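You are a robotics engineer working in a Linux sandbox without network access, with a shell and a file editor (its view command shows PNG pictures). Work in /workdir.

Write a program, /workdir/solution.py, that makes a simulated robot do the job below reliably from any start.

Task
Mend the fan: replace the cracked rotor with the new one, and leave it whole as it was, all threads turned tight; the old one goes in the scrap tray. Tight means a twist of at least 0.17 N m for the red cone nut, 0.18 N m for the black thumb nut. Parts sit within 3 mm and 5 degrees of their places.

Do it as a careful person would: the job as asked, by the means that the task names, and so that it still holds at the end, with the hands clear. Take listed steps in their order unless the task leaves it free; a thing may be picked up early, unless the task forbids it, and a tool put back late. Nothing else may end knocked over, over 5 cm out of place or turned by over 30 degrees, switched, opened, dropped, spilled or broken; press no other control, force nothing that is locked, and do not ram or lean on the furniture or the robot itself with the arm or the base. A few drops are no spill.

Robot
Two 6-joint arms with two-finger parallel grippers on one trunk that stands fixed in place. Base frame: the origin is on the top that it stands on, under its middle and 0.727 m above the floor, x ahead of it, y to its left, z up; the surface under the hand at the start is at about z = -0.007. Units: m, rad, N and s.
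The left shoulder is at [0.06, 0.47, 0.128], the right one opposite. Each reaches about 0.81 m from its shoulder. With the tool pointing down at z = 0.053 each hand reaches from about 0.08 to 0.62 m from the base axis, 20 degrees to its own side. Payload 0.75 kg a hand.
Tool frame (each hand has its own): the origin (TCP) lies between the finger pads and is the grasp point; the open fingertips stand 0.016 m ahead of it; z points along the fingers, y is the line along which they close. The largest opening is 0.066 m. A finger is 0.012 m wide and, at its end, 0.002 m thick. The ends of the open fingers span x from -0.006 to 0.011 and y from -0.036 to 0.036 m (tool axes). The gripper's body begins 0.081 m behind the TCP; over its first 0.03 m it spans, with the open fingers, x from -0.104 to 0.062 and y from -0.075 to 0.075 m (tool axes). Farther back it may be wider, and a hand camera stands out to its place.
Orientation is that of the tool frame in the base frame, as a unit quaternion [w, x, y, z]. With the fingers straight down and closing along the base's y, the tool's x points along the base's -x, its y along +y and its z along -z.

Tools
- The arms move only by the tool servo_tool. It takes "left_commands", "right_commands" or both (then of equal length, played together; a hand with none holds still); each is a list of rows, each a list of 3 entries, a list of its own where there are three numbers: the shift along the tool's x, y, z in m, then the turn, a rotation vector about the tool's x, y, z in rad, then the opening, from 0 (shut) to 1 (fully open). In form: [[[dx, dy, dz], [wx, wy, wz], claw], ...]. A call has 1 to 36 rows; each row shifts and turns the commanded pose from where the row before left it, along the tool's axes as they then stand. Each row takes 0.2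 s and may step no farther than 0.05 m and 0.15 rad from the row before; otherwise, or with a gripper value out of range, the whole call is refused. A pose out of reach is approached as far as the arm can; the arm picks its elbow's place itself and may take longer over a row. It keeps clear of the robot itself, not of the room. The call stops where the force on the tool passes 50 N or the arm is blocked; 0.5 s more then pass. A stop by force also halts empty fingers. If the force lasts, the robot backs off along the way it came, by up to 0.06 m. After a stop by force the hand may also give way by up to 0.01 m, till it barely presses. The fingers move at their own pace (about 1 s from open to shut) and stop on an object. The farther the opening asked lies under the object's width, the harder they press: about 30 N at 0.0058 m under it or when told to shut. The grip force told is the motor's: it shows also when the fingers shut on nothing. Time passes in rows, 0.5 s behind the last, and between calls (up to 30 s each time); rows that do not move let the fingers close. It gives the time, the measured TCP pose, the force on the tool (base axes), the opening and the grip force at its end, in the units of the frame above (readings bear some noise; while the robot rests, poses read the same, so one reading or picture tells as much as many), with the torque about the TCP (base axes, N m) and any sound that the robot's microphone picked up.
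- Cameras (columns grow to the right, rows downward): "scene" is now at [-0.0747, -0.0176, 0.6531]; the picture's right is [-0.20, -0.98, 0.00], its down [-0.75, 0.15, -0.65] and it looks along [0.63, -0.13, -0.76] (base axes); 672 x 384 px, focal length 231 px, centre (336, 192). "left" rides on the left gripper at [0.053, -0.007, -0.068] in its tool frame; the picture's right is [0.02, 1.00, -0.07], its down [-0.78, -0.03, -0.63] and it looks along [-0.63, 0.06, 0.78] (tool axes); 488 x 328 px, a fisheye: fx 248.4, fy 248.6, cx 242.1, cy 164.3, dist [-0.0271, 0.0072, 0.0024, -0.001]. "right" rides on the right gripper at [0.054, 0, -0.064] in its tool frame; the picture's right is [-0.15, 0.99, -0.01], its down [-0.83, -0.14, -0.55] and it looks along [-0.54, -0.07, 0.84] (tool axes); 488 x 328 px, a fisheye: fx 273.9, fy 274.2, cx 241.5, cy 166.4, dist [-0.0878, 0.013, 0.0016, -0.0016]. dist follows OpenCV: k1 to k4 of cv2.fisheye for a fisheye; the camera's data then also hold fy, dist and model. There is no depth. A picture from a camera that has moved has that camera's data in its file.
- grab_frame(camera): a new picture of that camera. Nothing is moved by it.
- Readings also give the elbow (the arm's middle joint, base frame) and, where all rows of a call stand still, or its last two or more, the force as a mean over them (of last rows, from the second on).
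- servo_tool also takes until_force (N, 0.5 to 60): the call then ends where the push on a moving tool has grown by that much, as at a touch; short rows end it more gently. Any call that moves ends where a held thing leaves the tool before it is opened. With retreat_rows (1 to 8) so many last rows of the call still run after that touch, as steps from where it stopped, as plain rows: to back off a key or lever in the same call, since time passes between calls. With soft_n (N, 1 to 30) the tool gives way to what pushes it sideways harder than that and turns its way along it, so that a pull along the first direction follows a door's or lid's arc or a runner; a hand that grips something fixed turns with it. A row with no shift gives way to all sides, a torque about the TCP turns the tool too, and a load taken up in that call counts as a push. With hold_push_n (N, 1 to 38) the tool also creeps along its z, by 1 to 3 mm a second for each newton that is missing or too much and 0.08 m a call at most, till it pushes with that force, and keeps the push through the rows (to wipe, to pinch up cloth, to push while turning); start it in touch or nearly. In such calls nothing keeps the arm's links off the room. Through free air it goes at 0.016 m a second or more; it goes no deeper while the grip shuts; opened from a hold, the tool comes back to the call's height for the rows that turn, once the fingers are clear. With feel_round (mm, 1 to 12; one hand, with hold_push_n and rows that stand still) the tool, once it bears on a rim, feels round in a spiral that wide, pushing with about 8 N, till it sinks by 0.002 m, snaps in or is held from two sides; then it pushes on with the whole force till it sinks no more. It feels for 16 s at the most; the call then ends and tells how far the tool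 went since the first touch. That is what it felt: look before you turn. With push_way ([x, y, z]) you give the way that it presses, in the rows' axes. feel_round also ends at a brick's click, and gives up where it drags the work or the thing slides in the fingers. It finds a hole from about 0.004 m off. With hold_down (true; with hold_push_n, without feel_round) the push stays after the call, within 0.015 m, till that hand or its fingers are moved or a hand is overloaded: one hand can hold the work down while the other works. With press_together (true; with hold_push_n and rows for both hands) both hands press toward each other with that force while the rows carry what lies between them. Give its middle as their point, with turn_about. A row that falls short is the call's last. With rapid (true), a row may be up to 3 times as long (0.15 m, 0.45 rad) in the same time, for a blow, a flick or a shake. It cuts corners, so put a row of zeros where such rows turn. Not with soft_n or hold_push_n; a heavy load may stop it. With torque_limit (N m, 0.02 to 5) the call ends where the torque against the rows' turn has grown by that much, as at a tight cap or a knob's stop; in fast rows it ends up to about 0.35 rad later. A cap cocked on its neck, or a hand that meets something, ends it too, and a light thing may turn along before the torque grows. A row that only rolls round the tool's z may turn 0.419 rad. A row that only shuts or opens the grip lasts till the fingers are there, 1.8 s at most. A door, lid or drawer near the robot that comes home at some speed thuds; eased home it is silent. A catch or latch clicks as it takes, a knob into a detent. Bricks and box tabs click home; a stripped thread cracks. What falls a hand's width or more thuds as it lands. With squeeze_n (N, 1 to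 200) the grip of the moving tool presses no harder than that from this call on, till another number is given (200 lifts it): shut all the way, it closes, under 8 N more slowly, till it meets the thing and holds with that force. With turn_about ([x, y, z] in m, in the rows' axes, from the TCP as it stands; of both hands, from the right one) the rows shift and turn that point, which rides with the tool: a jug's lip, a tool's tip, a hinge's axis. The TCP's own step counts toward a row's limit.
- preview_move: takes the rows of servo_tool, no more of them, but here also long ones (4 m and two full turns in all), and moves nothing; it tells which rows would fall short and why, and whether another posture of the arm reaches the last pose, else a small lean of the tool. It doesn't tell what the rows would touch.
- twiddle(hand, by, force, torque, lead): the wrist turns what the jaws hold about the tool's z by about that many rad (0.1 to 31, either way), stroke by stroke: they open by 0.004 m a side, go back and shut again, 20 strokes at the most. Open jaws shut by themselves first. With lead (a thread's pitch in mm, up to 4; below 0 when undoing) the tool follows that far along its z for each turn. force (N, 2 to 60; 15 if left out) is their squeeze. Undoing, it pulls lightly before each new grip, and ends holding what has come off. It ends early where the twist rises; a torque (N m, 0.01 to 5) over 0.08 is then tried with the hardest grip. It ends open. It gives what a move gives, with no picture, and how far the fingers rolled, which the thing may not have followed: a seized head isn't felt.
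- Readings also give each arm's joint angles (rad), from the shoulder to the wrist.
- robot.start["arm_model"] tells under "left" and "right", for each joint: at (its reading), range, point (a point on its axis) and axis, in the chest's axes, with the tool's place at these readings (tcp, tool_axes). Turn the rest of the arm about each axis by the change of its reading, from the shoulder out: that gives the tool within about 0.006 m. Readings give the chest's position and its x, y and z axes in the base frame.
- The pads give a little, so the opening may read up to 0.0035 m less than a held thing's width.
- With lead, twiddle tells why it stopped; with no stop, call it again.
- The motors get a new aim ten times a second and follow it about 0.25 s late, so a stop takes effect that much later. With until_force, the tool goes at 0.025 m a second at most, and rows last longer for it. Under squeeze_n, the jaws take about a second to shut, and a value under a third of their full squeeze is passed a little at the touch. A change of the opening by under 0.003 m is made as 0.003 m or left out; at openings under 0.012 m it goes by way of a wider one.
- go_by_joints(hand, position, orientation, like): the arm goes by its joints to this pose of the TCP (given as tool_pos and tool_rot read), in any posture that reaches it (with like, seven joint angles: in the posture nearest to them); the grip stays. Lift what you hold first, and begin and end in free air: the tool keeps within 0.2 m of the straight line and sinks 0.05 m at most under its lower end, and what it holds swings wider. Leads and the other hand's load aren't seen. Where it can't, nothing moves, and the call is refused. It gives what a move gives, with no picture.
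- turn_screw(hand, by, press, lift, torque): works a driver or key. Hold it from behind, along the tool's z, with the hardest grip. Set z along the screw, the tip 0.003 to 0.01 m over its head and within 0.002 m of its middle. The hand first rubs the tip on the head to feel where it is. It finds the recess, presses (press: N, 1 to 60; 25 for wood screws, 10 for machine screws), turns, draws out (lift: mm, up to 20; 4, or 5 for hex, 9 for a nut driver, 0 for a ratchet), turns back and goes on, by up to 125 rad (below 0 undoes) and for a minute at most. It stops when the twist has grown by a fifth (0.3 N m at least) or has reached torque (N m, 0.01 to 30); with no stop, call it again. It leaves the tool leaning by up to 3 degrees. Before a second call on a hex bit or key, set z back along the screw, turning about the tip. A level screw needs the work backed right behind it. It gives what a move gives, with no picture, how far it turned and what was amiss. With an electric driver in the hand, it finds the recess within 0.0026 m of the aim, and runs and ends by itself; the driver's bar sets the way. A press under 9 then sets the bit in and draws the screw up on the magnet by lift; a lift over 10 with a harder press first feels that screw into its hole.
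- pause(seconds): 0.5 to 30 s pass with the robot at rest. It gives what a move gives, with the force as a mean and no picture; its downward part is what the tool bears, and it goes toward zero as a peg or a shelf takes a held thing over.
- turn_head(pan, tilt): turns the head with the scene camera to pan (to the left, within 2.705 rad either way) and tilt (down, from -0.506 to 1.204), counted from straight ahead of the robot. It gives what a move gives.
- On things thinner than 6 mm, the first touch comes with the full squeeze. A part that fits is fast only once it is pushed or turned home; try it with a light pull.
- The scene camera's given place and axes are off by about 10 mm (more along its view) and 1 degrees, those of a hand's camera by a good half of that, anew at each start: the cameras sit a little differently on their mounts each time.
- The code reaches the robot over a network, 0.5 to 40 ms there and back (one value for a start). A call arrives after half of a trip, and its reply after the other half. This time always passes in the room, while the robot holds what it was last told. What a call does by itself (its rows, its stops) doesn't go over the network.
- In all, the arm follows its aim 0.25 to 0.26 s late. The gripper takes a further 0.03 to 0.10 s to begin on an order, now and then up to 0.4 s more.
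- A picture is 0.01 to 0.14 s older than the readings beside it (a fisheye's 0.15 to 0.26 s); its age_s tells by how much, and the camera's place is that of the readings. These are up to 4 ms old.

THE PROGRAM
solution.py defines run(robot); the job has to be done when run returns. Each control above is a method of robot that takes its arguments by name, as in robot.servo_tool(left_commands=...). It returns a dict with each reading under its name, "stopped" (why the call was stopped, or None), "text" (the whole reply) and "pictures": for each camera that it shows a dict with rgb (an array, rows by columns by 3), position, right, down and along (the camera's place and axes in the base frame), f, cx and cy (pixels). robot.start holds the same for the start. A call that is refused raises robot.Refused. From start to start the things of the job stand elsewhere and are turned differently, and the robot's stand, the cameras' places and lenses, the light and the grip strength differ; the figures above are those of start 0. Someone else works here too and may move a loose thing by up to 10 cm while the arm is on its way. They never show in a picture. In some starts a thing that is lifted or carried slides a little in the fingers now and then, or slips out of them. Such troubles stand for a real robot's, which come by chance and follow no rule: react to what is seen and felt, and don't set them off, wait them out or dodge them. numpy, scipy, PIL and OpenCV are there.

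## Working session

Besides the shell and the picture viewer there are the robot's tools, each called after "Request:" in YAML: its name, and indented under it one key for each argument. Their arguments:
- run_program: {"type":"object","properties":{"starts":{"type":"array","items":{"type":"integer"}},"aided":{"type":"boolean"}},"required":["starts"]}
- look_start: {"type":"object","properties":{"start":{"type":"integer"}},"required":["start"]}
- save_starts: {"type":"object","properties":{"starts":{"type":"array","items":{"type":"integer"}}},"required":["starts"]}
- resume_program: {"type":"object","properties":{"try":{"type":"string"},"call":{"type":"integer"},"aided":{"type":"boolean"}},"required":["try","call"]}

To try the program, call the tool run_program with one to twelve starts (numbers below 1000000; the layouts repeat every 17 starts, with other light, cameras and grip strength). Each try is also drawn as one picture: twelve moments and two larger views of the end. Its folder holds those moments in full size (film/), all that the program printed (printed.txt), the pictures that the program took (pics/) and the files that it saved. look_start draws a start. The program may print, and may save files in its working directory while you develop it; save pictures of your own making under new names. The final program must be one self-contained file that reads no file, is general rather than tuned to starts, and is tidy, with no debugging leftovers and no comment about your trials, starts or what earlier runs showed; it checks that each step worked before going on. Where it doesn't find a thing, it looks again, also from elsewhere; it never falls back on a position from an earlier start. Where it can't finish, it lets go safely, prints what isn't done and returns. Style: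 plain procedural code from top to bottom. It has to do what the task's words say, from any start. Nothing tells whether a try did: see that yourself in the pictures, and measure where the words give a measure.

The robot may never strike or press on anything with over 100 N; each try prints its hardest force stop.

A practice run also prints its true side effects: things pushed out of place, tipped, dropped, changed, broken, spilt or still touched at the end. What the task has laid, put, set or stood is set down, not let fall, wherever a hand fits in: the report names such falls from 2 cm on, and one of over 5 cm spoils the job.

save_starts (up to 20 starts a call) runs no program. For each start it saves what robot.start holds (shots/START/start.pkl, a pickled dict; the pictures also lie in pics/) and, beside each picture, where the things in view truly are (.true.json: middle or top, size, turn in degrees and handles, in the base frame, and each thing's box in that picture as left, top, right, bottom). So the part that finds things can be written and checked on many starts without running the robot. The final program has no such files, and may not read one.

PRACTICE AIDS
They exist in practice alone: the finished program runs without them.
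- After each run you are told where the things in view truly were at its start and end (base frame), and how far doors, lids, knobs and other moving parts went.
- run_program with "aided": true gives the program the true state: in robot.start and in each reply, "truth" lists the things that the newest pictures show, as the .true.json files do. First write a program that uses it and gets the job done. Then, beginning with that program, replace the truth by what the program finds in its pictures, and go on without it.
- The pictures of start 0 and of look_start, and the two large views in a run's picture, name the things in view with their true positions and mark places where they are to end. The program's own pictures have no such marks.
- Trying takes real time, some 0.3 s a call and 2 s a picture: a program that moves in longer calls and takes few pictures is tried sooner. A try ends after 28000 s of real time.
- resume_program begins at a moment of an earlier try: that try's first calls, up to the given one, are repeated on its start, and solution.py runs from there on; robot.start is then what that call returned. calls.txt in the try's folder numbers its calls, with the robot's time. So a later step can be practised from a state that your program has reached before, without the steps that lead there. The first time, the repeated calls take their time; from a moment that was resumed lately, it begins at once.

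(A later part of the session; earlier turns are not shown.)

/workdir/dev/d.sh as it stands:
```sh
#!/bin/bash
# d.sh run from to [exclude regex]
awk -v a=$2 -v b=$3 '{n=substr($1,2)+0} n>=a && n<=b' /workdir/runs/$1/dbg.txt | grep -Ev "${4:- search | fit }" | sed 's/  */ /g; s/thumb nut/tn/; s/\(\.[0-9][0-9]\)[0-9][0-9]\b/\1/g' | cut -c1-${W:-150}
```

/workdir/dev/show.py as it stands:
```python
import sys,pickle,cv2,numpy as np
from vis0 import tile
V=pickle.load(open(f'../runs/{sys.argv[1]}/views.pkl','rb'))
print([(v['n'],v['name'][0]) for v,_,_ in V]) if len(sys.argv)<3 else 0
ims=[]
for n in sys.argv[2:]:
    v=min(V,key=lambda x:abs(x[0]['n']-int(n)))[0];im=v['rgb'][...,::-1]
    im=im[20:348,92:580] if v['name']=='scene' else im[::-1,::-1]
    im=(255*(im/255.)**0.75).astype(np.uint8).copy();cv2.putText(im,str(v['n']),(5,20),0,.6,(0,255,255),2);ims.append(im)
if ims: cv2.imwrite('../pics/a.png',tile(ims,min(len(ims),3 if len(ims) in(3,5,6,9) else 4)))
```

Request:
run_program:
  starts: [18,20,21,7,8,10,11,12,13,14,15,16]
  aided: true

```text
start 18: the program ran to its end; ended at 553 s after 286 calls; force stops 0; side effects: none; picture: runs/020_start18/film.png
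truly, at the start (base frame, m): exhaust fan frame middle [0.398, 0.093, 0.045], turned -125.0 degrees; new rotor middle [0.222, -0.134, 0.014], turned 89.0 degrees; wire guard middle [0.398, 0.093, 0.091], turned -125.0 degrees; red cone nut middle [0.398, 0.093, 0.069], turned -125.0 degrees; black thumb nut middle [0.38, 0.196, 0.083], turned -125.0 degrees; black thumb nut middle [0.416, -0.01, 0.083], turned -125.0 degrees; cracked rotor middle [0.396, 0.091, 0.046], turned -125.0 degrees; scrap tray top [0.381, -0.276, 0.006], turned 84.0 degrees; fan repair board middle [0.341, 0.044, -0.002], turned -93.0 degrees; scrap tray middle [0.381, -0.276, 0.013], turned -96.0 degrees; exhaust fan leaflet middle [0.633, 0.03, 0.121], turned -93.0 degrees
truly, at the end (base frame, m): exhaust fan frame middle [0.297, 0.025, 0.045], turned 157.0 degrees; new rotor middle [0.22, -0.332, 0.014], turned 89.0 degrees; wire guard middle [0.297, 0.025, 0.091], turned 158.0 degrees; red cone nut middle [0.297, 0.025, 0.069], turned 157.0 degrees; black thumb nut middle [0.249, 0.289, 0.01], turned 44.0 degrees; black thumb nut middle [0.244, 0.224, 0.01], turned -24.0 degrees; cracked rotor middle [0.294, 0.025, 0.046], turned 162.0 degrees; scrap tray top [0.382, -0.277, 0.006], turned 84.0 degrees; scrap tray middle [0.382, -0.277, 0.013], turned -96.0 degrees; fan repair board middle [0.341, 0.044, -0.002], turned -93.0 degrees; small teal t-shirt middle [0.138, -0.688, 0.028], its own corners (two of the hem, then the upper outer ends) [[0.064, -0.68, -0.005], [0.129, -0.68, -0.005], [0.187, -0.779, -0.005], [0.084, -0.601, -0.005]], the middle of its top edge [0.227, -0.712, -0.005], 21% lying open
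221 taking off the guard : the left arm was stopped: stopped in row 6 (left hand): the held thing left the tool; the commanded pose is now the measured one
255 taking off the guard : the guard is not in sight
286 taking off the guard : the guard is not in sight

start 20: the program ran to its end; ended at 1047 s after 577 calls; force stops 0; side effects: none; picture: runs/020_start20/film.png
truly, at the start (base frame, m): exhaust fan frame middle [0.348, 0.062, 0.043], turned -92.0 degrees; new rotor middle [0.183, -0.158, 0.01], turned -153.0 degrees; wire guard middle [0.348, 0.062, 0.092], turned -92.0 degrees; red cone nut middle [0.348, 0.062, 0.069], turned -92.0 degrees; black thumb nut middle [0.273, 0.143, 0.083], turned -92.0 degrees; black thumb nut middle [0.424, -0.018, 0.083], turned -92.0 degrees; cracked rotor middle [0.349, 0.06, 0.045], turned -92.0 degrees; scrap tray top [0.396, -0.248, 0.004], turned -97.0 degrees; fan repair board middle [0.364, 0.051, -0.005], turned -96.0 degrees; scrap tray middle [0.396, -0.248, 0.011], turned 83.0 degrees; exhaust fan leaflet middle [0.641, 0.032, 0.114], turned -98.0 degrees
truly, at the end (base frame, m): exhaust fan frame middle [0.347, 0.06, 0.043], turned -91.0 degrees; new rotor middle [0.345, 0.061, 0.045], turned 170.0 degrees; wire guard middle [0.348, 0.06, 0.092], turned -91.0 degrees; red cone nut middle [0.347, 0.06, 0.069], turned 9.0 degrees; black thumb nut middle [0.271, 0.14, 0.083], turned 9.0 degrees; black thumb nut middle [0.423, -0.019, 0.083], turned 57.0 degrees; cracked rotor middle [0.397, -0.25, 0.016], turned -79.0 degrees; scrap tray top [0.397, -0.248, 0.003], turned -97.0 degrees; scrap tray middle [0.397, -0.248, 0.011], turned 83.0 degrees; fan repair board middle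 [0.364, 0.051, -0.005], turned -96.0 degrees; small teal t-shirt middle [0.092, -0.713, 0.025], its own corners (two of the hem, then the upper outer ends) [[0.019, -0.701, -0.008], [0.084, -0.705, -0.008], [0.136, -0.808, -0.008], [0.045, -0.623, -0.008]], the middle of its top edge [0.18, -0.743, -0.008], 21% lying open

start 21: the program ran to its end; ended at 936 s after 489 calls; force stops 0; side effects: vent frame is still touched; vent guard is still touched; picture: runs/020_start21/film.png
truly, at the start (base frame, m): exhaust fan frame middle [0.239, 0.103, 0.047], turned -41.0 degrees; new rotor middle [0.286, -0.117, 0.016], turned -29.0 degrees; wire guard middle [0.239, 0.103, 0.094], turned -41.0 degrees; red cone nut middle [0.239, 0.103, 0.072], turned -41.0 degrees; black thumb nut middle [0.132, 0.097, 0.086], turned -41.0 degrees; black thumb nut middle [0.346, 0.11, 0.086], turned -41.0 degrees; cracked rotor middle [0.241, 0.102, 0.048], turned -41.0 degrees; scrap tray top [0.366, -0.328, 0.008], turned -84.0 degrees; fan repair board middle [0.276, -0.03, 0.0], turned -84.0 degrees; exhaust fan leaflet middle [0.547, -0.014, 0.119], turned -90.0 degrees; scrap tray middle [0.366, -0.328, 0.015], turned 96.0 degrees
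truly, at the end (base frame, m): exhaust fan frame middle [0.296, 0.026, 0.047], turned -26.0 degrees; new rotor middle [0.298, 0.024, 0.048], turned -51.0 degrees; wire guard middle [0.301, 0.011, 0.094], turned -33.0 degrees; red cone nut middle [0.296, 0.026, 0.072], turned 159.0 degrees; black thumb nut middle [0.15, 0.173, 0.012], turned 138.0 degrees; black thumb nut middle [0.156, 0.236, 0.012], turned 158.0 degrees; cracked rotor middle [0.368, -0.33, 0.02], turned -66.0 degrees; scrap tray top [0.366, -0.328, 0.008], turned -84.0 degrees; fan repair board middle [0.276, -0.03, 0.0], turned -84.0 degrees; exhaust fan leaflet middle [0.547, -0.014, 0.119], turned -90.0 degrees; scrap tray middle [0.366, -0.328, 0.015], turned 96.0 degrees
422 fitting the guard : the guard is not on its seat
445 fitting the guard : the left arm was stopped: stopped in row 3 (left hand): the held thing left the tool; the commanded pose is now the measured one
489 fitting the guard : the guard is not in sight

start 7: the program ran to its end; ended at 1367 s after 856 calls; force stops 0; side effects: vent frame is still touched; vent nut1 is still touched; vent nut1 was turned back after it was tightened; picture: runs/020_start7/film.png
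truly, at the start (base frame, m): exhaust fan frame middle [0.318, 0.085, 0.05], turned -93.0 degrees; new rotor middle [0.174, -0.156, 0.018], turned 12.0 degrees; wire guard middle [0.318, 0.085, 0.098], turned -93.0 degrees; red cone nut middle [0.318, 0.085, 0.076], turned -93.0 degrees; black thumb nut middle [0.246, 0.165, 0.089], turned -93.0 degrees; black thumb nut middle [0.39, 0.005, 0.089], turned -93.0 degrees; cracked rotor middle [0.318, 0.083, 0.052], turned -93.0 degrees; scrap tray top [0.369, -0.26, 0.011], turned 10.0 degrees; scrap tray middle [0.369, -0.26, 0.018], turned -170.0 degrees; fan repair board middle [0.33, 0.05, 0.003], turned -91.0 degrees; exhaust fan leaflet middle [0.6, 0.06, 0.131], turned -91.0 degrees
truly, at the end (base frame, m): exhaust fan frame middle [0.306, 0.033, 0.05], turned -27.0 degrees; new rotor middle [0.308, 0.033, 0.052], turned 20.0 degrees; wire guard middle [0.306, 0.031, 0.098], turned -27.0 degrees; red cone nut middle [0.306, 0.033, 0.076], turned -81.0 degrees; black thumb nut middle [0.219, 0.211, 0.015], turned 137.0 degrees; black thumb nut middle [0.408, 0.066, 0.09], turned 133.0 degrees; cracked rotor middle [0.371, -0.262, 0.023], turned -62.0 degrees; fan repair board middle [0.33, 0.05, 0.003], turned -91.0 degrees; exhaust fan leaflet middle [0.6, 0.06, 0.131], turned -91.0 degrees; scrap tray middle [0.37, -0.26, 0.018], turned -170.0 degrees
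506 tightening the far thumb nut : the left hand missed the far thumb nut
822 tightening the far thumb nut : the far thumb nut doesn't get tight
856 tightening the far thumb nut : the left hand missed the far thumb nut

start 8: the program ran to its end; ended at 663 s after 355 calls; force stops 0; side effects: vent rotor is still touched; vent cone is still touched; picture: runs/020_start8/film.png
truly, at the start (base frame, m): exhaust fan frame middle [0.336, 0.172, 0.051], turned -52.0 degrees; new rotor middle [0.197, -0.069, 0.017], turned 179.0 degrees; wire guard middle [0.336, 0.172, 0.101], turned -52.0 degrees; red cone nut middle [0.336, 0.172, 0.078], turned -52.0 degrees; black thumb nut middle [0.222, 0.186, 0.092], turned -52.0 degrees; black thumb nut middle [0.449, 0.158, 0.092], turned -52.0 degrees; cracked rotor middle [0.338, 0.17, 0.052], turned -52.0 degrees; scrap tray top [0.404, -0.219, 0.009], turned 88.0 degrees; fan repair board middle [0.351, 0.073, 0.0], turned -91.0 degrees; scrap tray middle [0.404, -0.219, 0.017], turned -92.0 degrees; exhaust fan leaflet middle [0.609, -0.066, 0.121], turned -92.0 degrees
truly, at the end (base frame, m): exhaust fan frame middle [0.29, 0.019, 0.051], turned -18.0 degrees; new rotor middle [0.291, 0.031, 0.125], turned 175.0 degrees; wire guard middle [0.389, 0.363, 0.025], turned 26.0 degrees; red cone nut middle [0.431, 0.194, 0.153], turned 130.0 degrees; black thumb nut middle [0.24, 0.23, 0.013], turned -162.0 degrees; black thumb nut middle [0.248, 0.295, 0.013], turned 141.0 degrees; cracked rotor middle [0.407, -0.221, 0.022], turned -73.0 degrees; fan repair board middle [0.351, 0.074, 0.0], turned -91.0 degrees; scrap tray middle [0.404, -0.219, 0.017], turned -92.0 degrees; exhaust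 fan leaflet middle [0.609, -0.066, 0.121], turned -92.0 degrees
352 fitting the new rotor : a move is out of the right arm's reach
354 fitting the new rotor : a move is out of the right arm's reach
355 fitting the new rotor : a move is out of the right arm's reach

start 10: the program ran to its end; ended at 1051 s after 537 calls; force stops 0; side effects: vent frame is still touched; picture: runs/020_start10/film.png
truly, at the start (base frame, m): exhaust fan frame middle [0.401, 0.068, 0.041], turned -114.0 degrees; new rotor middle [0.256, -0.116, 0.012], turned 30.0 degrees; wire guard middle [0.401, 0.068, 0.085], turned -114.0 degrees; red cone nut middle [0.401, 0.068, 0.064], turned -114.0 degrees; black thumb nut middle [0.365, 0.162, 0.077], turned -114.0 degrees; black thumb nut middle [0.437, -0.025, 0.077], turned -114.0 degrees; cracked rotor middle [0.4, 0.066, 0.042], turned -114.0 degrees; scrap tray top [0.413, -0.272, 0.005], turned -89.0 degrees; fan repair board middle [0.36, 0.04, -0.004], turned -88.0 degrees; scrap tray middle [0.413, -0.272, 0.011], turned 91.0 degrees; exhaust fan leaflet middle [0.621, 0.024, 0.122], turned -88.0 degrees
truly, at the end (base frame, m): exhaust fan frame middle [0.306, 0.031, 0.041], turned -32.0 degrees; new rotor middle [0.306, 0.033, 0.042], turned 87.0 degrees; wire guard middle [0.304, 0.029, 0.092], turned -33.0 degrees; red cone nut middle [0.306, 0.031, 0.064], turned 140.0 degrees; black thumb nut middle [0.239, 0.218, 0.008], turned 151.0 degrees; black thumb nut middle [0.255, 0.277, 0.008], turned 132.0 degrees; cracked rotor middle [0.413, -0.273, 0.016], turned -69.0 degrees; scrap tray top [0.413, -0.271, 0.005], turned -89.0 degrees; fan repair board middle [0.36, 0.041, -0.004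], turned -88.0 degrees; scrap tray middle [0.413, -0.271, 0.011], turned 91.0 degrees; exhaust fan leaflet middle [0.621, 0.024, 0.122], turned -88.0 degrees
59 making room for the fan : the right arm was stopped: stopped in row 8 (right hand): the held thing left the tool; the commanded pose is now the measured one
450 fitting the guard : the left arm was stopped: stopped in row 5 (left hand): the held thing left the tool; the commanded pose is now the measured one
494 fitting the guard : the guard is not in sight
537 fitting the guard : the guard is not in sight

start 11: the program ran to its end; ended at 1111 s after 637 calls; force stops 0; side effects: none; picture: runs/020_start11/film.png
truly, at the start (base frame, m): exhaust fan frame middle [0.25, 0.176, 0.044], turned -85.0 degrees; new rotor middle [0.214, -0.164, 0.015], turned -161.0 degrees; wire guard middle [0.25, 0.176, 0.087], turned -85.0 degrees; red cone nut middle [0.25, 0.176, 0.067], turned -85.0 degrees; black thumb nut middle [0.174, 0.24, 0.08], turned -85.0 degrees; black thumb nut middle [0.326, 0.113, 0.08], turned -85.0 degrees; cracked rotor middle [0.25, 0.174, 0.045], turned -85.0 degrees; scrap tray top [0.391, -0.278, 0.008], turned 92.0 degrees; fan repair board middle [0.312, 0.024, -0.001], turned -88.0 degrees; exhaust fan leaflet middle [0.593, 0.012, 0.127], turned -90.0 degrees; scrap tray middle [0.391, -0.278, 0.014], turned -88.0 degrees
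truly, at the end (base frame, m): exhaust fan frame middle [0.253, 0.173, 0.044], turned -84.0 degrees; new rotor middle [0.252, 0.175, 0.045], turned 109.0 degrees; wire guard middle [0.252, 0.172, 0.087], turned -84.0 degrees; red cone nut middle [0.253, 0.173, 0.067], turned 104.0 degrees; black thumb nut middle [0.176, 0.236, 0.08], turned 135.0 degrees; black thumb nut middle [0.33, 0.11, 0.08], turned 132.0 degrees; cracked rotor middle [0.394, -0.28, 0.019], turned -70.0 degrees; scrap tray top [0.392, -0.278, 0.008], turned 92.0 degrees; scrap tray middle [0.392, -0.278, 0.014], turned -88.0 degrees; fan repair board middle [0.313, 0.024, -0.001], turned -88.0 degrees

start 12: the program ran to its end; ended at 1111 s after 597 calls; force stops 0; side effects: none; picture: runs/020_start12/film.png
truly, at the start (base frame, m): exhaust fan frame middle [0.297, 0.098, 0.046], turned -72.0 degrees; new rotor middle [0.243, -0.144, 0.014], turned 166.0 degrees; wire guard middle [0.297, 0.098, 0.094], turned -72.0 degrees; red cone nut middle [0.297, 0.098, 0.072], turned -72.0 degrees; black thumb nut middle [0.197, 0.149, 0.086], turned -72.0 degrees; black thumb nut middle [0.396, 0.048, 0.086], turned -72.0 degrees; cracked rotor middle [0.298, 0.096, 0.047], turned -72.0 degrees; scrap tray top [0.429, -0.327, 0.005], turned -84.0 degrees; fan repair board middle [0.338, -0.015, -0.003], turned -84.0 degrees; exhaust fan leaflet middle [0.628, -0.045, 0.124], turned -87.0 degrees; scrap tray middle [0.429, -0.327, 0.013], turned 96.0 degrees
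truly, at the end (base frame, m): exhaust fan frame middle [0.299, 0.094, 0.046], turned -71.0 degrees; new rotor middle [0.298, 0.097, 0.047], turned 122.0 degrees; wire guard middle [0.299, 0.094, 0.094], turned -71.0 degrees; red cone nut middle [0.299, 0.094, 0.072], turned -42.0 degrees; black thumb nut middle [0.199, 0.143, 0.086], turned -59.0 degrees; black thumb nut middle [0.4, 0.046, 0.086], turned -43.0 degrees; cracked rotor middle [0.432, -0.33, 0.018], turned -66.0 degrees; scrap tray top [0.43, -0.327, 0.005], turned -85.0 degrees; scrap tray middle [0.43, -0.327, 0.013], turned 95.0 degrees; fan repair board middle [0.341, -0.014, -0.003], turned -85.0 degrees

start 13: the program ran to its end; ended at 1013 s after 564 calls; force stops 0; side effects: none; picture: runs/020_start13/film.png
truly, at the start (base frame, m): exhaust fan frame middle [0.341, 0.022, 0.044], turned -103.0 degrees; new rotor middle [0.255, -0.15, 0.011], turned -105.0 degrees; wire guard middle [0.341, 0.022, 0.093], turned -103.0 degrees; red cone nut middle [0.341, 0.022, 0.07], turned -103.0 degrees; black thumb nut middle [0.281, 0.117, 0.085], turned -103.0 degrees; black thumb nut middle [0.402, -0.072, 0.085], turned -103.0 degrees; cracked rotor middle [0.341, 0.02, 0.045], turned -103.0 degrees; scrap tray top [0.365, -0.302, 0.003], turned -49.0 degrees; fan repair board middle [0.298, 0.012, -0.006], turned -93.0 degrees; exhaust fan leaflet middle [0.579, 0.052, 0.115], turned -93.0 degrees; scrap tray middle [0.365, -0.302, 0.01], turned 131.0 degrees
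truly, at the end (base frame, m): exhaust fan frame middle [0.337, 0.025, 0.044], turned -105.0 degrees; new rotor middle [0.334, 0.027, 0.045], turned 152.0 degrees; wire guard middle [0.337, 0.026, 0.093], turned -105.0 degrees; red cone nut middle [0.337, 0.025, 0.07], turned -171.0 degrees; black thumb nut middle [0.281, 0.123, 0.085], turned 159.0 degrees; black thumb nut middle [0.392, -0.072, 0.085], turned -169.0 degrees; cracked rotor middle [0.368, -0.302, 0.016], turned -30.0 degrees; scrap tray top [0.366, -0.301, 0.003], turned -49.0 degrees; scrap tray middle [0.366, -0.301, 0.01], turned 131.0 degrees; fan repair board middle [0.299, 0.013, -0.006], turned -93.0 degrees

start 14: the program ran to its end; ended at 600 s after 329 calls; force stops 0; side effects: vent rotor old is still touched; vent cone is still touched; picture: runs/020_start14/film.png
truly, at the start (base frame, m): exhaust fan frame middle [0.354, 0.147, 0.052], turned -33.0 degrees; new rotor middle [0.176, -0.105, 0.019], turned -169.0 degrees; wire guard middle [0.354, 0.147, 0.101], turned -33.0 degrees; red cone nut middle [0.354, 0.147, 0.078], turned -33.0 degrees; black thumb nut middle [0.244, 0.125, 0.092], turned -33.0 degrees; black thumb nut middle [0.463, 0.17, 0.092], turned -33.0 degrees; cracked rotor middle [0.356, 0.146, 0.053], turned -33.0 degrees; scrap tray top [0.358, -0.266, 0.011], turned -22.0 degrees; fan repair board middle [0.318, 0.051, 0.002], turned -94.0 degrees; scrap tray middle [0.358, -0.266, 0.018], turned 158.0 degrees; exhaust fan leaflet middle [0.599, 0.051, 0.129], turned -92.0 degrees
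truly, at the end (base frame, m): exhaust fan frame middle [0.302, 0.023, 0.052], turned -25.0 degrees; new rotor middle [0.206, -0.164, 0.019], turned -169.0 degrees; wire guard middle [0.36, 0.353, 0.027], turned 23.0 degrees; red cone nut middle [0.42, 0.192, 0.154], turned 160.0 degrees; black thumb nut middle [0.219, 0.218, 0.015], turned 114.0 degrees; black thumb nut middle [0.224, 0.284, 0.015], turned 134.0 degrees; cracked rotor middle [0.477, -0.122, 0.141], turned -75.0 degrees; scrap tray top [0.358, -0.267, 0.011], turned -22.0 degrees; exhaust fan leaflet middle [0.599, 0.051, 0.129], turned -92.0 degrees; fan repair board middle [0.318, 0.051, 0.002], turned -94.0 degrees; scrap tray middle [0.358, -0.267, 0.018], turned 158.0 degrees
322 putting the old rotor in the scrap tray : a move is out of the right arm's reach
326 putting the old rotor in the scrap tray : a move is out of the right arm's reach
329 putting the old rotor in the scrap tray : a move is out of the right arm's reach

start 15: the program ran to its end; ended at 1115 s after 623 calls; force stops 0; side effects: vent frame is still touched; vent nut1 is still touched; picture: runs/020_start15/film.png
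truly, at the start (base frame, m): exhaust fan frame middle [0.301, 0.127, 0.051], turned -143.0 degrees; new rotor middle [0.235, -0.123, 0.018], turned -22.0 degrees; wire guard middle [0.301, 0.127, 0.101], turned -143.0 degrees; red cone nut middle [0.301, 0.127, 0.078], turned -143.0 degrees; black thumb nut middle [0.317, 0.24, 0.092], turned -143.0 degrees; black thumb nut middle [0.285, 0.014, 0.092], turned -143.0 degrees; cracked rotor middle [0.299, 0.125, 0.052], turned -143.0 degrees; scrap tray top [0.384, -0.258, 0.009], turned 90.0 degrees; fan repair board middle [0.328, 0.014, 0.001], turned -90.0 degrees; scrap tray middle [0.384, -0.258, 0.017], turned -90.0 degrees; exhaust fan leaflet middle [0.599, 0.038, 0.128], turned -89.0 degrees
truly, at the end (base frame, m): exhaust fan frame middle [0.287, 0.033, 0.051], turned 151.0 degrees; new rotor middle [0.289, 0.03, 0.052], turned -54.0 degrees; wire guard middle [0.288, 0.032, 0.101], turned 151.0 degrees; red cone nut middle [0.287, 0.033, 0.078], turned 3.0 degrees; black thumb nut middle [0.397, 0.065, 0.092], turned 45.0 degrees; black thumb nut middle [0.178, 0.002, 0.099], turned -148.0 degrees; cracked rotor middle [0.383, -0.262, 0.022], turned 144.0 degrees; fan repair board middle [0.331, 0.007, 0.001], turned -91.0 degrees; scrap tray middle [0.384, -0.263, 0.017], turned -90.0 degrees; exhaust fan leaflet middle [0.599, 0.038, 0.128], turned -89.0 degrees
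551 tightening the near thumb nut : the left hand missed the near thumb nut
594 tightening the near thumb nut : the left hand missed the near thumb nut
623 tightening the near thumb nut : the left hand missed the near thumb nut

start 16: the program ran to its end; ended at 1046 s after 573 calls; force stops 0; side effects: none; picture: runs/020_start16/film.png
truly, at the start (base frame, m): exhaust fan frame middle [0.283, 0.143, 0.044], turned -73.0 degrees; new rotor middle [0.257, -0.086, 0.015], turned 96.0 degrees; wire guard middle [0.283, 0.143, 0.089], turned -73.0 degrees; red cone nut middle [0.283, 0.143, 0.068], turned -73.0 degrees; black thumb nut middle [0.193, 0.191, 0.081], turned -73.0 degrees; black thumb nut middle [0.373, 0.094, 0.081], turned -73.0 degrees; cracked rotor middle [0.284, 0.14, 0.046], turned -73.0 degrees; scrap tray top [0.358, -0.317, 0.007], turned -94.0 degrees; fan repair board middle [0.304, -0.002, -0.001], turned -90.0 degrees; exhaust fan leaflet middle [0.581, 0.152, 0.12], turned -91.0 degrees; scrap tray middle [0.358, -0.317, 0.014], turned 86.0 degrees
truly, at the end (base frame, m): exhaust fan frame middle [0.283, 0.142, 0.044], turned -74.0 degrees; new rotor middle [0.284, 0.144, 0.046], turned 34.0 degrees; wire guard middle [0.283, 0.142, 0.089], turned -74.0 degrees; red cone nut middle [0.283, 0.142, 0.068], turned -40.0 degrees; black thumb nut middle [0.193, 0.191, 0.081], turned -56.0 degrees; black thumb nut middle [0.373, 0.093, 0.081], turned -44.0 degrees; cracked rotor middle [0.357, -0.32, 0.019], turned -74.0 degrees; scrap tray top [0.358, -0.317, 0.007], turned -94.0 degrees; scrap tray middle [0.358, -0.317, 0.014], turned 86.0 degrees; exhaust fan leaflet middle [0.581, 0.152, 0.12],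 turned -91.0 degrees; fan repair board middle [0.305, -0.002, -0.001], turned -90.0 degrees; small teal t-shirt middle [0.122, -0.704, 0.029], its own corners (two of the hem, then the upper outer ends) [[0.048, -0.698, -0.004], [0.113, -0.696, -0.004], [0.173, -0.794, -0.004], [0.067, -0.617, -0.004]], the middle of its top edge [0.212, -0.727, -0.004], 21% lying open
```

```bash
cd /workdir/dev && cat > tr.py <<'E'
# tr.py run from to name : truth of a thing over calls
import pickle,sys,numpy as np
L=pickle.load(open(f'../runs/{sys.argv[1]}/log.pkl','rb'));N=len(open(f'../runs/{sys.argv[1]}/calls.txt').read().strip().split('\n'));base=N-len(L)
h=sys.argv[5] if len(sys.argv)>5 else 'left'
for i in range(int(sys.argv[2]),int(sys.argv[3])+1):
    n,k,r=L[i-base-1]
    if n=='grab_frame': continue
    p=np.array(r[h+'_tool_pos']);T=[t for t in r.get('truth') or [] if sys.argv[4] in t['name'] and 'centre' in t];T.sort(key=lambda t:np.linalg.norm(t['centre']-p))
    c=k.get(h+'_commands')
    print(i,len(c) if c else n,c and (np.sum([x[0] for x in c],0)*1e3).round(0).astype(int).tolist(),c and round(sum(x[1][2] for x in c),1),(p*1e3).round(0).astype(int).tolist(),'F',np.round(r[h+'_wrist_force']).astype(int).tolist(),r[h+'_ft_torque'][2],'w',r[h+'_gripper_width'],T and (T[0]['centre'],T[0]['yaw'],T[0]['tilt']),(r['stopped'] or '')[:50],*[l for l in r['text'].split('\n') if l.startswith('heard')])
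E
python3 tr.py 020_start18 218 223 guard; echo; python3 tr.py 020_start10 56 61 'new rotor' right; echo;  python3 tr.py 020_start10 438 452 guard; echo; python3 tr.py 020_start21 408 421 guard;  python3 tr.py 020_start21 440 447 guard
```

```text
218 4 [0, 0, 9] 0.0 [302, 30, 114] F [0, -2, 0] 0.01 w 0.0488 ([0.297, 0.025, 0.091], 157.0, 0) 
219 3 [0, 0, 0] 0.0 [301, 31, 114] F [-3, 5, 0] 0.03 w 0.0488 ([0.297, 0.025, 0.091], 157.0, 0) 
220 1 [0, 0, 0] 0.0 [301, 30, 114] F [-2, 2, 0] 0.04 w 0.03 ([0.296, 0.025, 0.091], 157.0, 0) 
221 6 [0, 0, -20] -0.0 [303, 27, 133] F [1, -4, 2] 0.01 w 0.0 ([0.297, 0.025, 0.091], 158.0, 0) stopped in row 6 (left hand): the held thing left 
222 servo_tool None None [302, 28, 133] F [-2, 3, -1] 0.05 w 0.0 ([0.297, 0.025, 0.091], 158.0, 0) 
223 go_by_joints None None [302, 28, 133] F [-2, 4, -2] 0.03 w 0.0 ([0.297, 0.025, 0.091], 158.0, 0) 

56 3 [0, 0, 0] 0.0 [251, -116, 33] F [0, 0, 0] -0.01 w 0.056 ([0.256, -0.116, 0.012], 30.0, 0) 
57 1 [0, 0, 0] 0.0 [252, -116, 33] F [-1, 0, 0] 0.04 w 0.038 ([0.256, -0.116, 0.012], 30.0, 0) 
58 10 [-4, 5, -109] -0.0 [252, -115, 138] F [2, 1, -1] 0.02 w 0.038 ([0.257, -0.115, 0.111], 28.0, 0) 
59 11 [151, -130, -8] 0.0 [264, -279, 140] F [0, 0, 0] -0.02 w 0.0 ([0.272, -0.248, 0.012], 36.0, 0) stopped in row 8 (right hand): the held thing left heard: thud
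60 servo_tool None None [264, -279, 140] F [0, 0, -1] -0.08 w 0.0 ([0.272, -0.248, 0.012], 36.0, 0) 
61 go_by_joints None None [264, -279, 140] F [1, 0, -1] -0.06 w 0.0 ([0.272, -0.248, 0.012], 36.0, 0) 

438 8 [-2, 0, 60] 0.0 [405, 286, 76] F [3, -1, 0] -0.01 w 0.0452 ([0.405, 0.284, 0.019], 16.0, 0) 
440 5 [-1, 0, 25] 0.0 [405, 286, 52] F [-1, 1, 0] 0.02 w 0.0452 ([0.405, 0.284, 0.019], 16.0, 0) 
441 5 [0, 0, 10] 0.0 [404, 286, 41] F [-1, 0, 0] -0.02 w 0.0452 ([0.405, 0.284, 0.019], 16.0, 0) 
442 1 [0, 0, 0] 0.0 [404, 286, 41] F [-1, 2, 0] 0.01 w 0.0287 ([0.404, 0.284, 0.019], 16.0, 0) 
443 9 [1, 0, -97] 0.0 [404, 287, 137] F [-3, 2, -3] 0.0 w 0.0284 ([0.403, 0.284, 0.112], 16.0, 0) 
444 14 [-138, -222, -15] 0.8 [304, 35, 148] F [-4, 6, -4] 0.05 w 0.0275 ([0.3, 0.03, 0.115], -32.0, 0) 
446 5 [-1, 2, 6] 0.0 [307, 34, 140] F [0, 1, -2] 0.04 w 0.0275 ([0.304, 0.029, 0.107], -33.0, 1) 
448 5 [1, 1, 7] 0.0 [311, 34, 133] F [4, -8, 3] 0.02 w 0.0275 ([0.308, 0.028, 0.101], -33.0, 2) 
449 3 [0, 0, 0] -0.0 [309, 36, 133] F [-1, 1, -2] 0.05 w 0.0275 ([0.306, 0.03, 0.101], -33.0, 2) 
450 6 [0, 0, 12] -0.0 [317, 38, 128] F [-2, 5, 1] 0.0 w 0.0 ([0.304, 0.029, 0.092], -33.0, 4) stopped in row 5 (left hand): the held thing left 
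451 servo_tool None None [317, 38, 128] F [-2, 4, -2] 0.0 w 0.0 ([0.304, 0.029, 0.092], -33.0, 4) 
452 go_by_joints None None [317, 38, 128] F [-3, 3, -2] 0.0 w 0.0 ([0.304, 0.029, 0.092], -33.0, 4) 

408 3 [-1, -1, 4] 0.0 [298, 28, 137] F [-2, 3, -2] -0.05 w 0.0307 ([0.297, 0.025, 0.113], -26.0, 1) 
409 3 [0, 0, 0] -0.0 [297, 28, 137] F [-2, 5, -3] 0.02 w 0.0307 ([0.296, 0.025, 0.113], -26.0, 1) 
410 3 [0, 0, 0] 0.0 [298, 26, 137] F [2, -5, 0] 0.05 w 0.0307 ([0.297, 0.023, 0.113], -26.0, 1) 
411 3 [0, 0, 0] 0.0 [298, 26, 137] F [0, 0, -3] 0.02 w 0.0307 ([0.297, 0.023, 0.113], -26.0, 1) 
412 5 [0, 0, 9] -0.0 [299, 26, 133] F [2, -4, 5] 0.03 w 0.0307 ([0.298, 0.023, 0.109], -26.0, 0) 
413 6 [0, 0, 6] -0.0 [299, 25, 133] F [2, -4, 8] 0.02 w 0.0307 ([0.298, 0.022, 0.109], -26.0, 3) 
414 5 [0, 0, 0] 0.0 [298, 23, 126] F [2, -4, 4] -0.11 w 0.031 ([0.297, 0.021, 0.102], -27.0, 6) stopped in row 5 (left hand): it sank and bears ag
415 6 [2, 1, -4] -0.0 [297, 24, 126] F [0, -1, 0] -0.08 w 0.031 ([0.297, 0.022, 0.102], -27.0, 6) 
416 5 [0, 0, 0] 0.0 [301, 22, 118] F [4, -5, 5] -0.04 w 0.031 ([0.299, 0.019, 0.094], -29.0, 0) stopped in row 5 (left hand): it sank and bears ag
417 1 [0, 0, 0] 0.0 [301, 22, 118] F [-1, 0, 0] -0.05 w 0.049 ([0.299, 0.019, 0.094], -29.0, 0) 
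418 7 [-1, 0, -49] 0.0 [302, 22, 164] F [1, -5, 2] 0.02 w 0.049 ([0.299, 0.019, 0.094], -29.0, 0) 
419 go_by_joints None None [302, 21, 164] F [4, -6, 2] 0.03 w 0.049 ([0.299, 0.019, 0.094], -29.0, 0) 
421 5 [-2, -1, -30] 0.0 [302, 23, 193] F [0, 0, 0] 0.01 w 0.049 ([0.299, 0.019, 0.094], -29.0, 0) 
440 8 [-85, -50, 14] 0.3 [298, 26, 159] F [2, -4, 2] 0.04 w 0.049 ([0.299, 0.019, 0.094], -29.0, 0) 
442 6 [1, 0, 30] -0.0 [296, 29, 127] F [-3, 4, -3] 0.0 w 0.049 ([0.299, 0.019, 0.094], -29.0, 0) 
443 4 [-1, 0, 9] -0.0 [297, 27, 120] F [3, -5, 1] 0.0 w 0.049 ([0.299, 0.019, 0.094], -29.0, 0) 
444 1 [0, 0, 0] 0.0 [298, 27, 120] F [3, -7, 3] 0.01 w 0.0295 ([0.299, 0.018, 0.094], -29.0, 0) 
445 6 [-1, 0, -21] 0.0 [297, 28, 132] F [1, -1, -3] 0.03 w 0.0 ([0.301, 0.01, 0.094], -34.0, 0) stopped in row 3 (left hand): the held thing left 
446 servo_tool None None [298, 28, 133] F [-1, 2, 0] -0.03 w 0.0 ([0.301, 0.01, 0.094], -34.0, 0) 
447 go_by_joints None None [298, 28, 133] F [0, 2, 0] -0.05 w 0.0 ([0.301, 0.01, 0.094], -34.0, 0) 
```

```bash
cd /workdir/dev && W=170 ./d.sh 020_start21 404 422; echo; W=170 ./d.sh 020_start10 434 451
```

```text
[405 777s] hold guard 1 0.85 [-0.3 0.2 42.2] was [-0.5 0. 42.2] [-0.04 -0.08] ([0.293, 0.028, 0.133], -26.0, 1)
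[405 777s] track 405 False [0.5 0.73 0.59 0.46] 0.59 38.0 0.64 [ 0.5 0.1 -0. -2.6 0. ] [-0.1 0.1 -0.1] ([0.296, 0.026, 0.047], -26.0, 0)
[407 779s] hold guard 1 0.77 [-0.3 0.3 42.3] was [-0.3 0.2 42.2] [ 0.13 -0.11] ([0.298, 0.026, 0.116], -26.0, 1)
[407 779s] track 407 False [0.56 1. 0.94 0.36] 0.74 49.0 0.7 [-0.1 -1.3 -0. 0. -0. ] [-0.4 -0.1 0.1] ([0.296, 0.026, 0.047], -26.0, 0)
[411 784s] settle 3 [ 0.3 -0.4 -0.4] [ 3.6 -2.3 -0.1]
[412 785s] slide 10.1 [ 0.9 -0.4 15. ] F[2.0, -3.6, 4.9] T-0.03
[413 787s] slide 4.1 [ 1.5 -1.9 14.6] F[1.9, -4.0, 7.8] T-0.02
[414 791s] felt [-0. -3.8 8. ] F[1.9, -4.1, 3.9] T0.11 the left tool went since the first touch: [-0.00, -0.00, -0.00] | stopped in row 5 (left hand): it sank and bears a
[415 793s] slide -2.0 [-0.6 -2.6 8. ] F[0.2, -1.4, -0.1] T0.09
[416 801s] felt [ 3.2 -5.2 0.2] F[3.7, -4.7, 5.0] T0.04 the left tool went since the first touch: [0.00, -0.00, -0.00] | stopped in row 5 (left hand): it sank and bears a
[420 805s] track 420 False [0.87 0.88 0.92 0.88] 0.88 82.0 0.57 [-0.3 0.7 0. 3.9 -0.1] [-0.1 0.1 0.2] ([0.296, 0.026, 0.047], -25.0, 0)
[420 805s] seated guard [ 3.2 -6.6 0.1] [-0.09 -0.51] -3.55 ([0.299, 0.019, 0.094], -29.0, 0)
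[422 807s] track 422 False [0.85 1. 0.92 0.91] 0.90 89.0 0.56 [-0. 0.7 -0.1 0.1 -0. ] [ 0.4 -0.2 -0.1] ([0.296, 0.026, 0.047], -25.0, 0)
[422 807s] seated guard None None None ([0.299, 0.019, 0.094], -29.0, 0)
[422 807s] TROUBLE fitting the guard the guard is not on its seat

[436 820s] loose guard 436 [407.7 280.1 2.1] -0.8 [ 0.37 -0.37] ([0.405, 0.284, 0.019], 16.0, 0)
[439 824s] loose guard 439 [407.8 280. 1.7] -1.2 [ 0.26 -0.30] ([0.405, 0.284, 0.019], 16.0, 0)
[441 828s] settle 0 [-0.8 0.4 -0.5] [-0.9 -1.4 4.7]
[442 829s] grip guard -0.1 F[-1.2, 1.6, -0.3] T-0.01
[445 834s] hold guard 8 0.66 [ 0.1 1. 49.7] was [-0.5 0. 40.5] [-1.10 -0.41] ([0.3, 0.03, 0.115], -32.0, 0)
[445 834s] track 445 False [0.46 0.95 0.82 0.71] 0.76 48.0 0.33 [ 0.6 -0.8 -0.1 -2.9 0.3] [-0.1 0. -0.7] ([0.306, 0.031, 0.041], -32.0, 0)
[447 838s] hold guard 2 0.713 [ 1. 1. 48.2] was [ 0.1 1. 49.7] [-2.11 -1.24] ([0.304, 0.029, 0.107], -33.0, 1)
[447 838s] track 447 False [0.53 1. 1. 0.67] 0.81 54.0 0.33 [ 0. 0.7 -0. -0.6 0. ] [0.2 0.2 0.5] ([0.306, 0.031, 0.041], -32.0, 0)
[449 841s] settle 1 [ 0.2 0.4 -0. ] [-5. 0.3 1.1]
[450 843s] TROUBLE fitting the guard the left arm was stopped: stopped in row 5 (left hand): the held thing left the tool; the commanded pose is now the measured one
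```

```bash
cd /workdir/dev && python3 tr.py 020_start7 494 506 thumb; W=150 ./d.sh 020_start7 490 506 | grep -v settle; echo; python3 tr.py 020_start15 540 551 thumb;  W=150 ./d.sh 020_start15 535 551 | grep -v settle; python3 show.py 020_start21 405 407 && cp ../pics/a.png ../pics/b.png && python3 show.py 020_start7 $(grep "hold far" ../runs/020_start7/dbg.txt | sed -n '2,3p' | sed 's/\[\([0-9]*\).*/\1/') && python3 -c "
import cv2,numpy as np
cv2.imwrite('../pics/a.png',cv2.resize(np.vstack([cv2.imread('../pics/b.png'),cv2.imread('../pics/a.png')]),None,fx=1.5,fy=1.5,interpolation=cv2.INTER_CUBIC))"
```

```text
494 1 [0, 0, 0] 0.0 [404, 58, 105] F [3, -3, 5] 0.34 w 0.0237 ([0.406, 0.055, 0.089], -85.0, 0) 
495 1 [0, 0, 0] 0.0 [404, 58, 105] F [5, -4, 5] 0.18 w 0.0237 ([0.406, 0.055, 0.089], -85.0, 0) 
496 1 [0, 0, 0] 0.0 [404, 59, 105] F [-1, 1, 4] 0.3 w 0.0237 ([0.406, 0.055, 0.089], -85.0, 0) 
497 1 [0, 0, 0] 0.0 [404, 59, 105] F [3, 0, 3] 0.11 w 0.0234 ([0.406, 0.055, 0.089], -85.0, 0) 
498 1 [0, 0, 0] 0.1 [405, 60, 105] F [1, -1, 1] 0.11 w 0.0231 ([0.406, 0.055, 0.089], -85.0, 0) 
499 1 [0, 0, 0] 0.1 [405, 60, 105] F [4, -3, 5] 0.2 w 0.0228 ([0.406, 0.055, 0.089], -85.0, 0) 
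500 12 [0, 0, 0] -3.8 [405, 58, 106] F [0, 2, 0] -0.05 w 0.0417 ([0.406, 0.055, 0.089], -85.0, 0) 
502 3 [4, 0, -15] -0.0 [405, 54, 111] F [7, -8, 1] -0.06 w 0.0417 ([0.406, 0.055, 0.089], -85.0, 0) 
503 3 [0, 0, 3] 0.0 [404, 54, 109] F [4, -3, -2] -0.04 w 0.0417 ([0.406, 0.055, 0.089], -85.0, 0) 
504 3 [0, 0, 2] 0.0 [405, 52, 113] F [3, -5, 0] -0.04 w 0.0417 ([0.406, 0.055, 0.089], -85.0, 0) 
505 3 [0, 0, -4] 0.0 [404, 53, 115] F [-1, 1, -2] 0.0 w 0.0417 ([0.406, 0.055, 0.089], -85.0, 0) 
506 1 [0, 0, 0] 0.0 [405, 52, 116] F [0, 2, -1] -0.01 w 0.0 ([0.406, 0.055, 0.089], -85.0, 0) 
[499 908s] nip [0.0, 0.0, -0.28, 0.33, 0.27, 0.3, 0.29, 0.33, 0.36, 0.4, 0.39, 0.44, 0.34, 0.18, 0.3, 0.11, 0.11, 0.2] -1.005
[501 911s] nut far tn [ 2.2 -0.4 0.1] [1. 4.2 2.4] ([0.406, 0.055, 0.089], -85.0, 0)
[506 917s] grip far tn -24.0 F[-0.1, 1.6, -1.3] T0.01
[506 917s] TROUBLE tightening the far tn the left hand missed the far thumb nut

540 6 [0, 2, 11] -0.0 [188, -20, 120] F [0, 3, 0] -0.01 w 0.0256 ([0.194, -0.024, 0.103], -4.0, 1) 
541 5 [0, 0, 0] 0.0 [188, -22, 114] F [8, -10, 8] -0.33 w 0.0256 ([0.194, -0.026, 0.098], -2.0, 0) 
542 9 [0, 0, 0] -2.7 [158, -28, 110] F [0, -8, 0] -0.38 w 0.0439 ([0.191, -0.015, 0.098], -7.0, 0) 
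544 3 [-10, 3, -14] 0.1 [155, -14, 117] F [-1, -4, -2] -0.07 w 0.0436 ([0.19, -0.004, 0.098], -15.0, 0) 
545 3 [0, -2, 1] 0.0 [155, -14, 118] F [-2, -1, -2] -0.16 w 0.0432 ([0.19, -0.004, 0.098], -15.0, 0) 
546 3 [-1, -3, 2] -0.0 [155, -14, 118] F [-4, 2, -3] -0.07 w 0.0432 ([0.19, -0.004, 0.098], -15.0, 0) 
547 3 [2, 4, 1] 0.0 [166, -14, 116] F [1, -5, 0] 0.01 w 0.0436 ([0.19, -0.004, 0.098], -10.0, 0) 
548 3 [-2, -3, 0] -0.0 [169, -12, 115] F [1, -8, 0] 0.06 w 0.0436 ([0.19, -0.004, 0.098], -10.0, 0) 
549 3 [-2, -3, -1] -0.0 [170, -10, 116] F [-1, 2, -1] -0.01 w 0.0436 ([0.19, -0.004, 0.098], -10.0, 0) 
550 3 [-1, -2, -1] -0.0 [174, -8, 117] F [-1, 4, -2] 0.07 w 0.0436 ([0.19, -0.003, 0.098], -10.0, 0) 
551 1 [0, 0, 0] 0.0 [170, -10, 120] F [-1, 1, -1] 0.04 w 0.0 ([0.19, -0.003, 0.098], -27.0, 0) 
[535 955s] hold near tn 1 1.0 [-0.4 0.3 20.7] was [-0. -0. 19.9] [0.38 0.37] ([0.194, -0.023, 0.131], -4.0, 0)
[535 955s] track 535 False [0.25 0. 0. 0.12] 0.15 3.0 0.68 [-0.4 -1. -0.3 7.2 1.7] [ 2.1 -1.2 1.3] ([0.3, 0.018, 0.051], 157.0, 0)
[537 958s] hold near tn 1 1.0 [-0.5 0.4 20.9] was [-0.4 0.3 20.7] [0.287 0.40] ([0.193, -0.024, 0.109], -4.0, 0)
[537 958s] track 537 False [0. 0. 0. 0.] 0.0 0.0 0.77 [ 0.7 -0.5 -0.2 -1.6 1.9] [ 2.1 -1.4 1.5] ([0.3, 0.018, 0.051], 157.0, 0)
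[540 962s] slide 4.0 [ 1. -0.5 11.5] F[-0.1, 2.8, 0.2] T0.01
[541 979s] felt [ 0.7 -2.9 5.8] F[8.2, -9.9, 7.6] T0.33 the left tool went since the first touch: [-0.00, -0.00, -0.00]
[543 982s] nut near tn [-1.8 9.1 5.4] [-28.5 -18.2 -2.6] ([0.191, -0.015, 0.098], -7.0, 0)
[551 991s] grip near tn -25.5 F[-0.9, 1.4, -1.4] T-0.04
[551 991s] TROUBLE tightening the near tn the left hand missed the near thumb nut
```

View /workdir/pics/a.png

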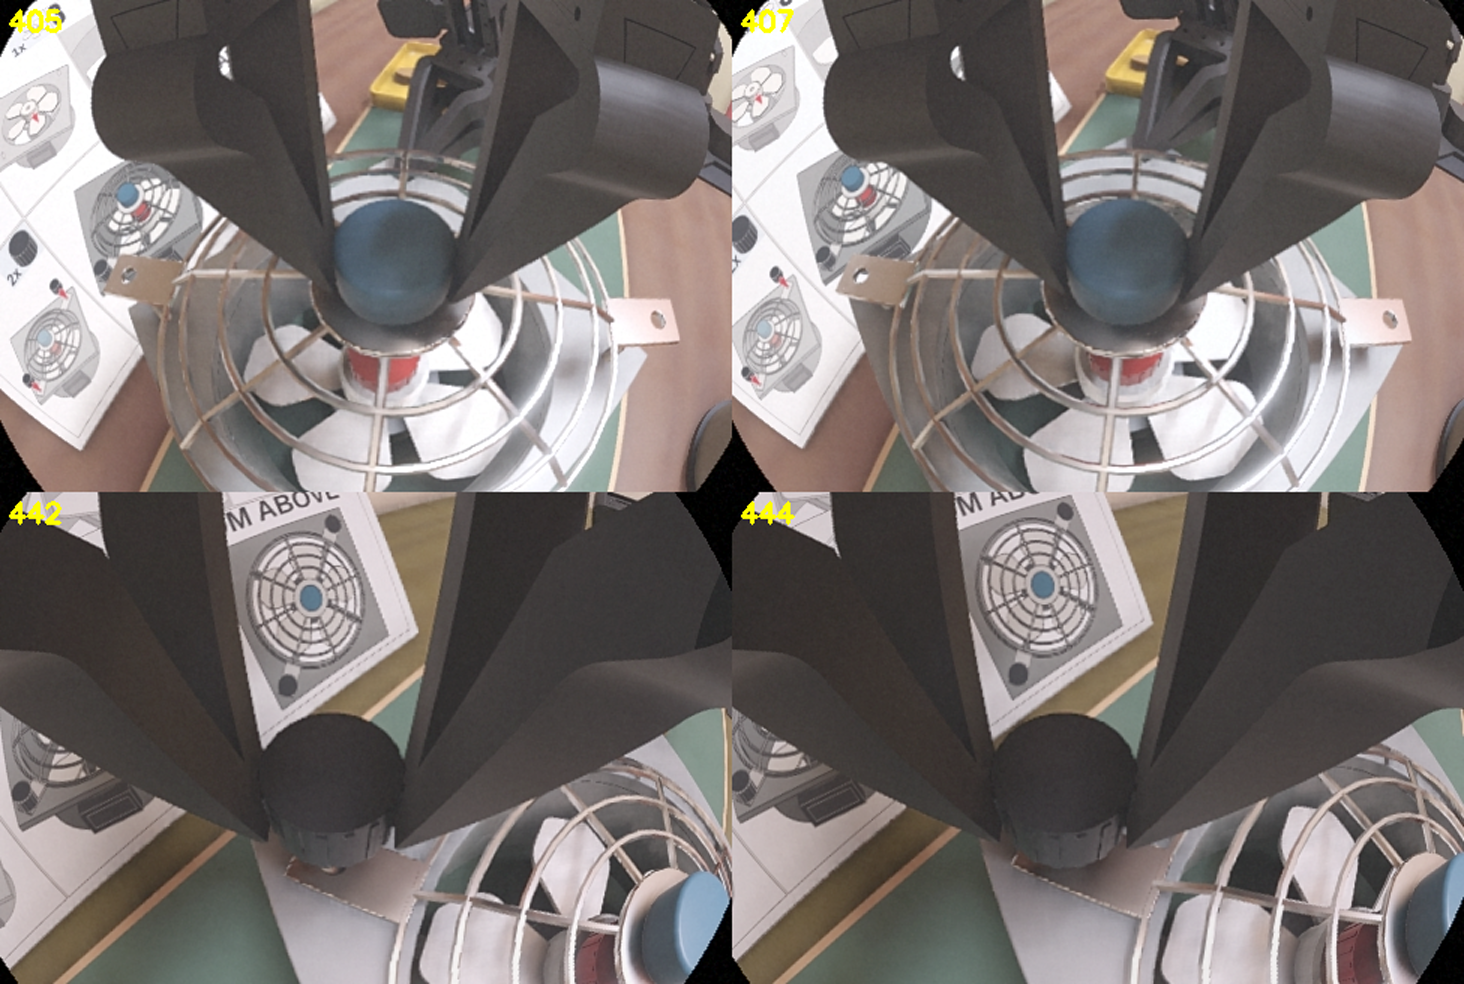

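```bash
cd /workdir/dev && cat > mate.py <<'E'
import sys,re,glob,pickle,numpy as np,collections
for d in sorted(sum([glob.glob(f'../runs/{a}*') for a in sys.argv[1:]],[])):
    out=[];cur=None
    for l in open(d+'/dbg.txt'):
        if 'CHECK' in l:
            cur=l.split('CHECK')[1].split()
            if cur[0] in('fitting','tightening'): out.append(' '+cur[2]+':')
        elif ' felt ' in l: out.append('F' if 'sank' in l else 'f')
        elif ' slide ' in l: out.append('.')
        elif 'TROUBLE' in l: out.append('!')
    print(d[8:],''.join(out))
E
python3 mate.py 017 020; grep -h " felt " ../runs/020*/dbg.txt | sed 's/.*first touch: [^]]*]//' | cut -c1-150 | sort | uniq -c; python3 - <<'E'
import glob,pickle,numpy as np
o=[]
for d in sorted(glob.glob('../runs/020*')):
    L=pickle.load(open(d+'/log.pkl','rb'))
    for i,(n,k,r) in enumerate(L):
        if r.get('stopped') and 'torque_limit' in k:
            for j in range(i+1,min(i+22,len(L))):
                c=L[j][1].get('left_commands')
                if c and sum(x[0][2] for x in c)<-0.03:
                    o.append((round((L[j-1][2]['left_tool_pos'][2]-r['left_tool_pos'][2])*1e3),round(-sum(x[0][2] for x in c)*1e3),round((L[j][2]['left_tool_pos'][2]-L[j-1][2]['left_tool_pos'][2])*1e3)));break
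            t=r['stopped']
print(o,t)
E
python3 show.py 020_start20 $(grep -E "CHECK (taking off the guard|tightening the far|tightening the cone)" ../runs/020_start20/dbg.txt | sed 's/\[\([0-9]*\).*/\1/' | awk 'NR==1{print $1+4} NR>1{print $1}')
```

```text
017_start1  new:..... cone:! cone:! cone:!
017_start2  new:..... cone:. guard:... far:. near:.F
017_start4  new:..... cone:.f guard:... far:. near:.F
017_start5  new:..... cone:. guard:.F.f! guard: far:. near:.F
017_start6 ! new:...F.F.F cone:.f guard:.. far:. near:.F!!!
017_start8 !!!
020_start10 ! new:...F.f cone:. guard:! guard:! guard:!
020_start11  new:...F.F cone:. guard:.. far:. near:.
020_start12  new:...F.f cone:. guard:... far:.F near:.
020_start13  new:..... cone:. guard:... far:. near:.
020_start14 !!!
020_start15  new:..... cone:. guard:... far:.F near:.f! near:! near:!
020_start16  new:..... cone:. guard:.. far:. near:.
020_start18 !!!
020_start20  new:..... cone:. guard:... far:. near:.
020_start21  new:...F.f cone:. guard:..F.F! guard:! guard:!
020_start7  new:...F.F cone:.f guard:... far:.! far:.F! far:!
020_start8  new:...f..f!!!
      7 
      5  | stopped in row 5 (left hand): it sank and bears again, or is held from two sides; the commanded pose is now the measured one
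      7  | stopped in row 5 (right hand): it sank and bears again, or is held from two sides; the commanded pose is now the measured one
[(0, 49, 48), (0, 49, 47), (0, 51, 49), (0, 49, 48), (0, 48, 46), (0, 43, 40), (0, 49, 48), (0, 50, 47), (0, 50, 47), (0, 49, 47), (0, 48, 48), (0, 39, 38), (0, 49, 47), (0, 50, 51), (0, 49, 49), (0, 49, 46), (0, 50, 50), (0, 49, 48), (0, 50, 46), (0, 47, 47), (0, 54, 50)] stopped in row 3 (left hand): the torque grew by the amount asked; the commanded pose is now the measured one
```

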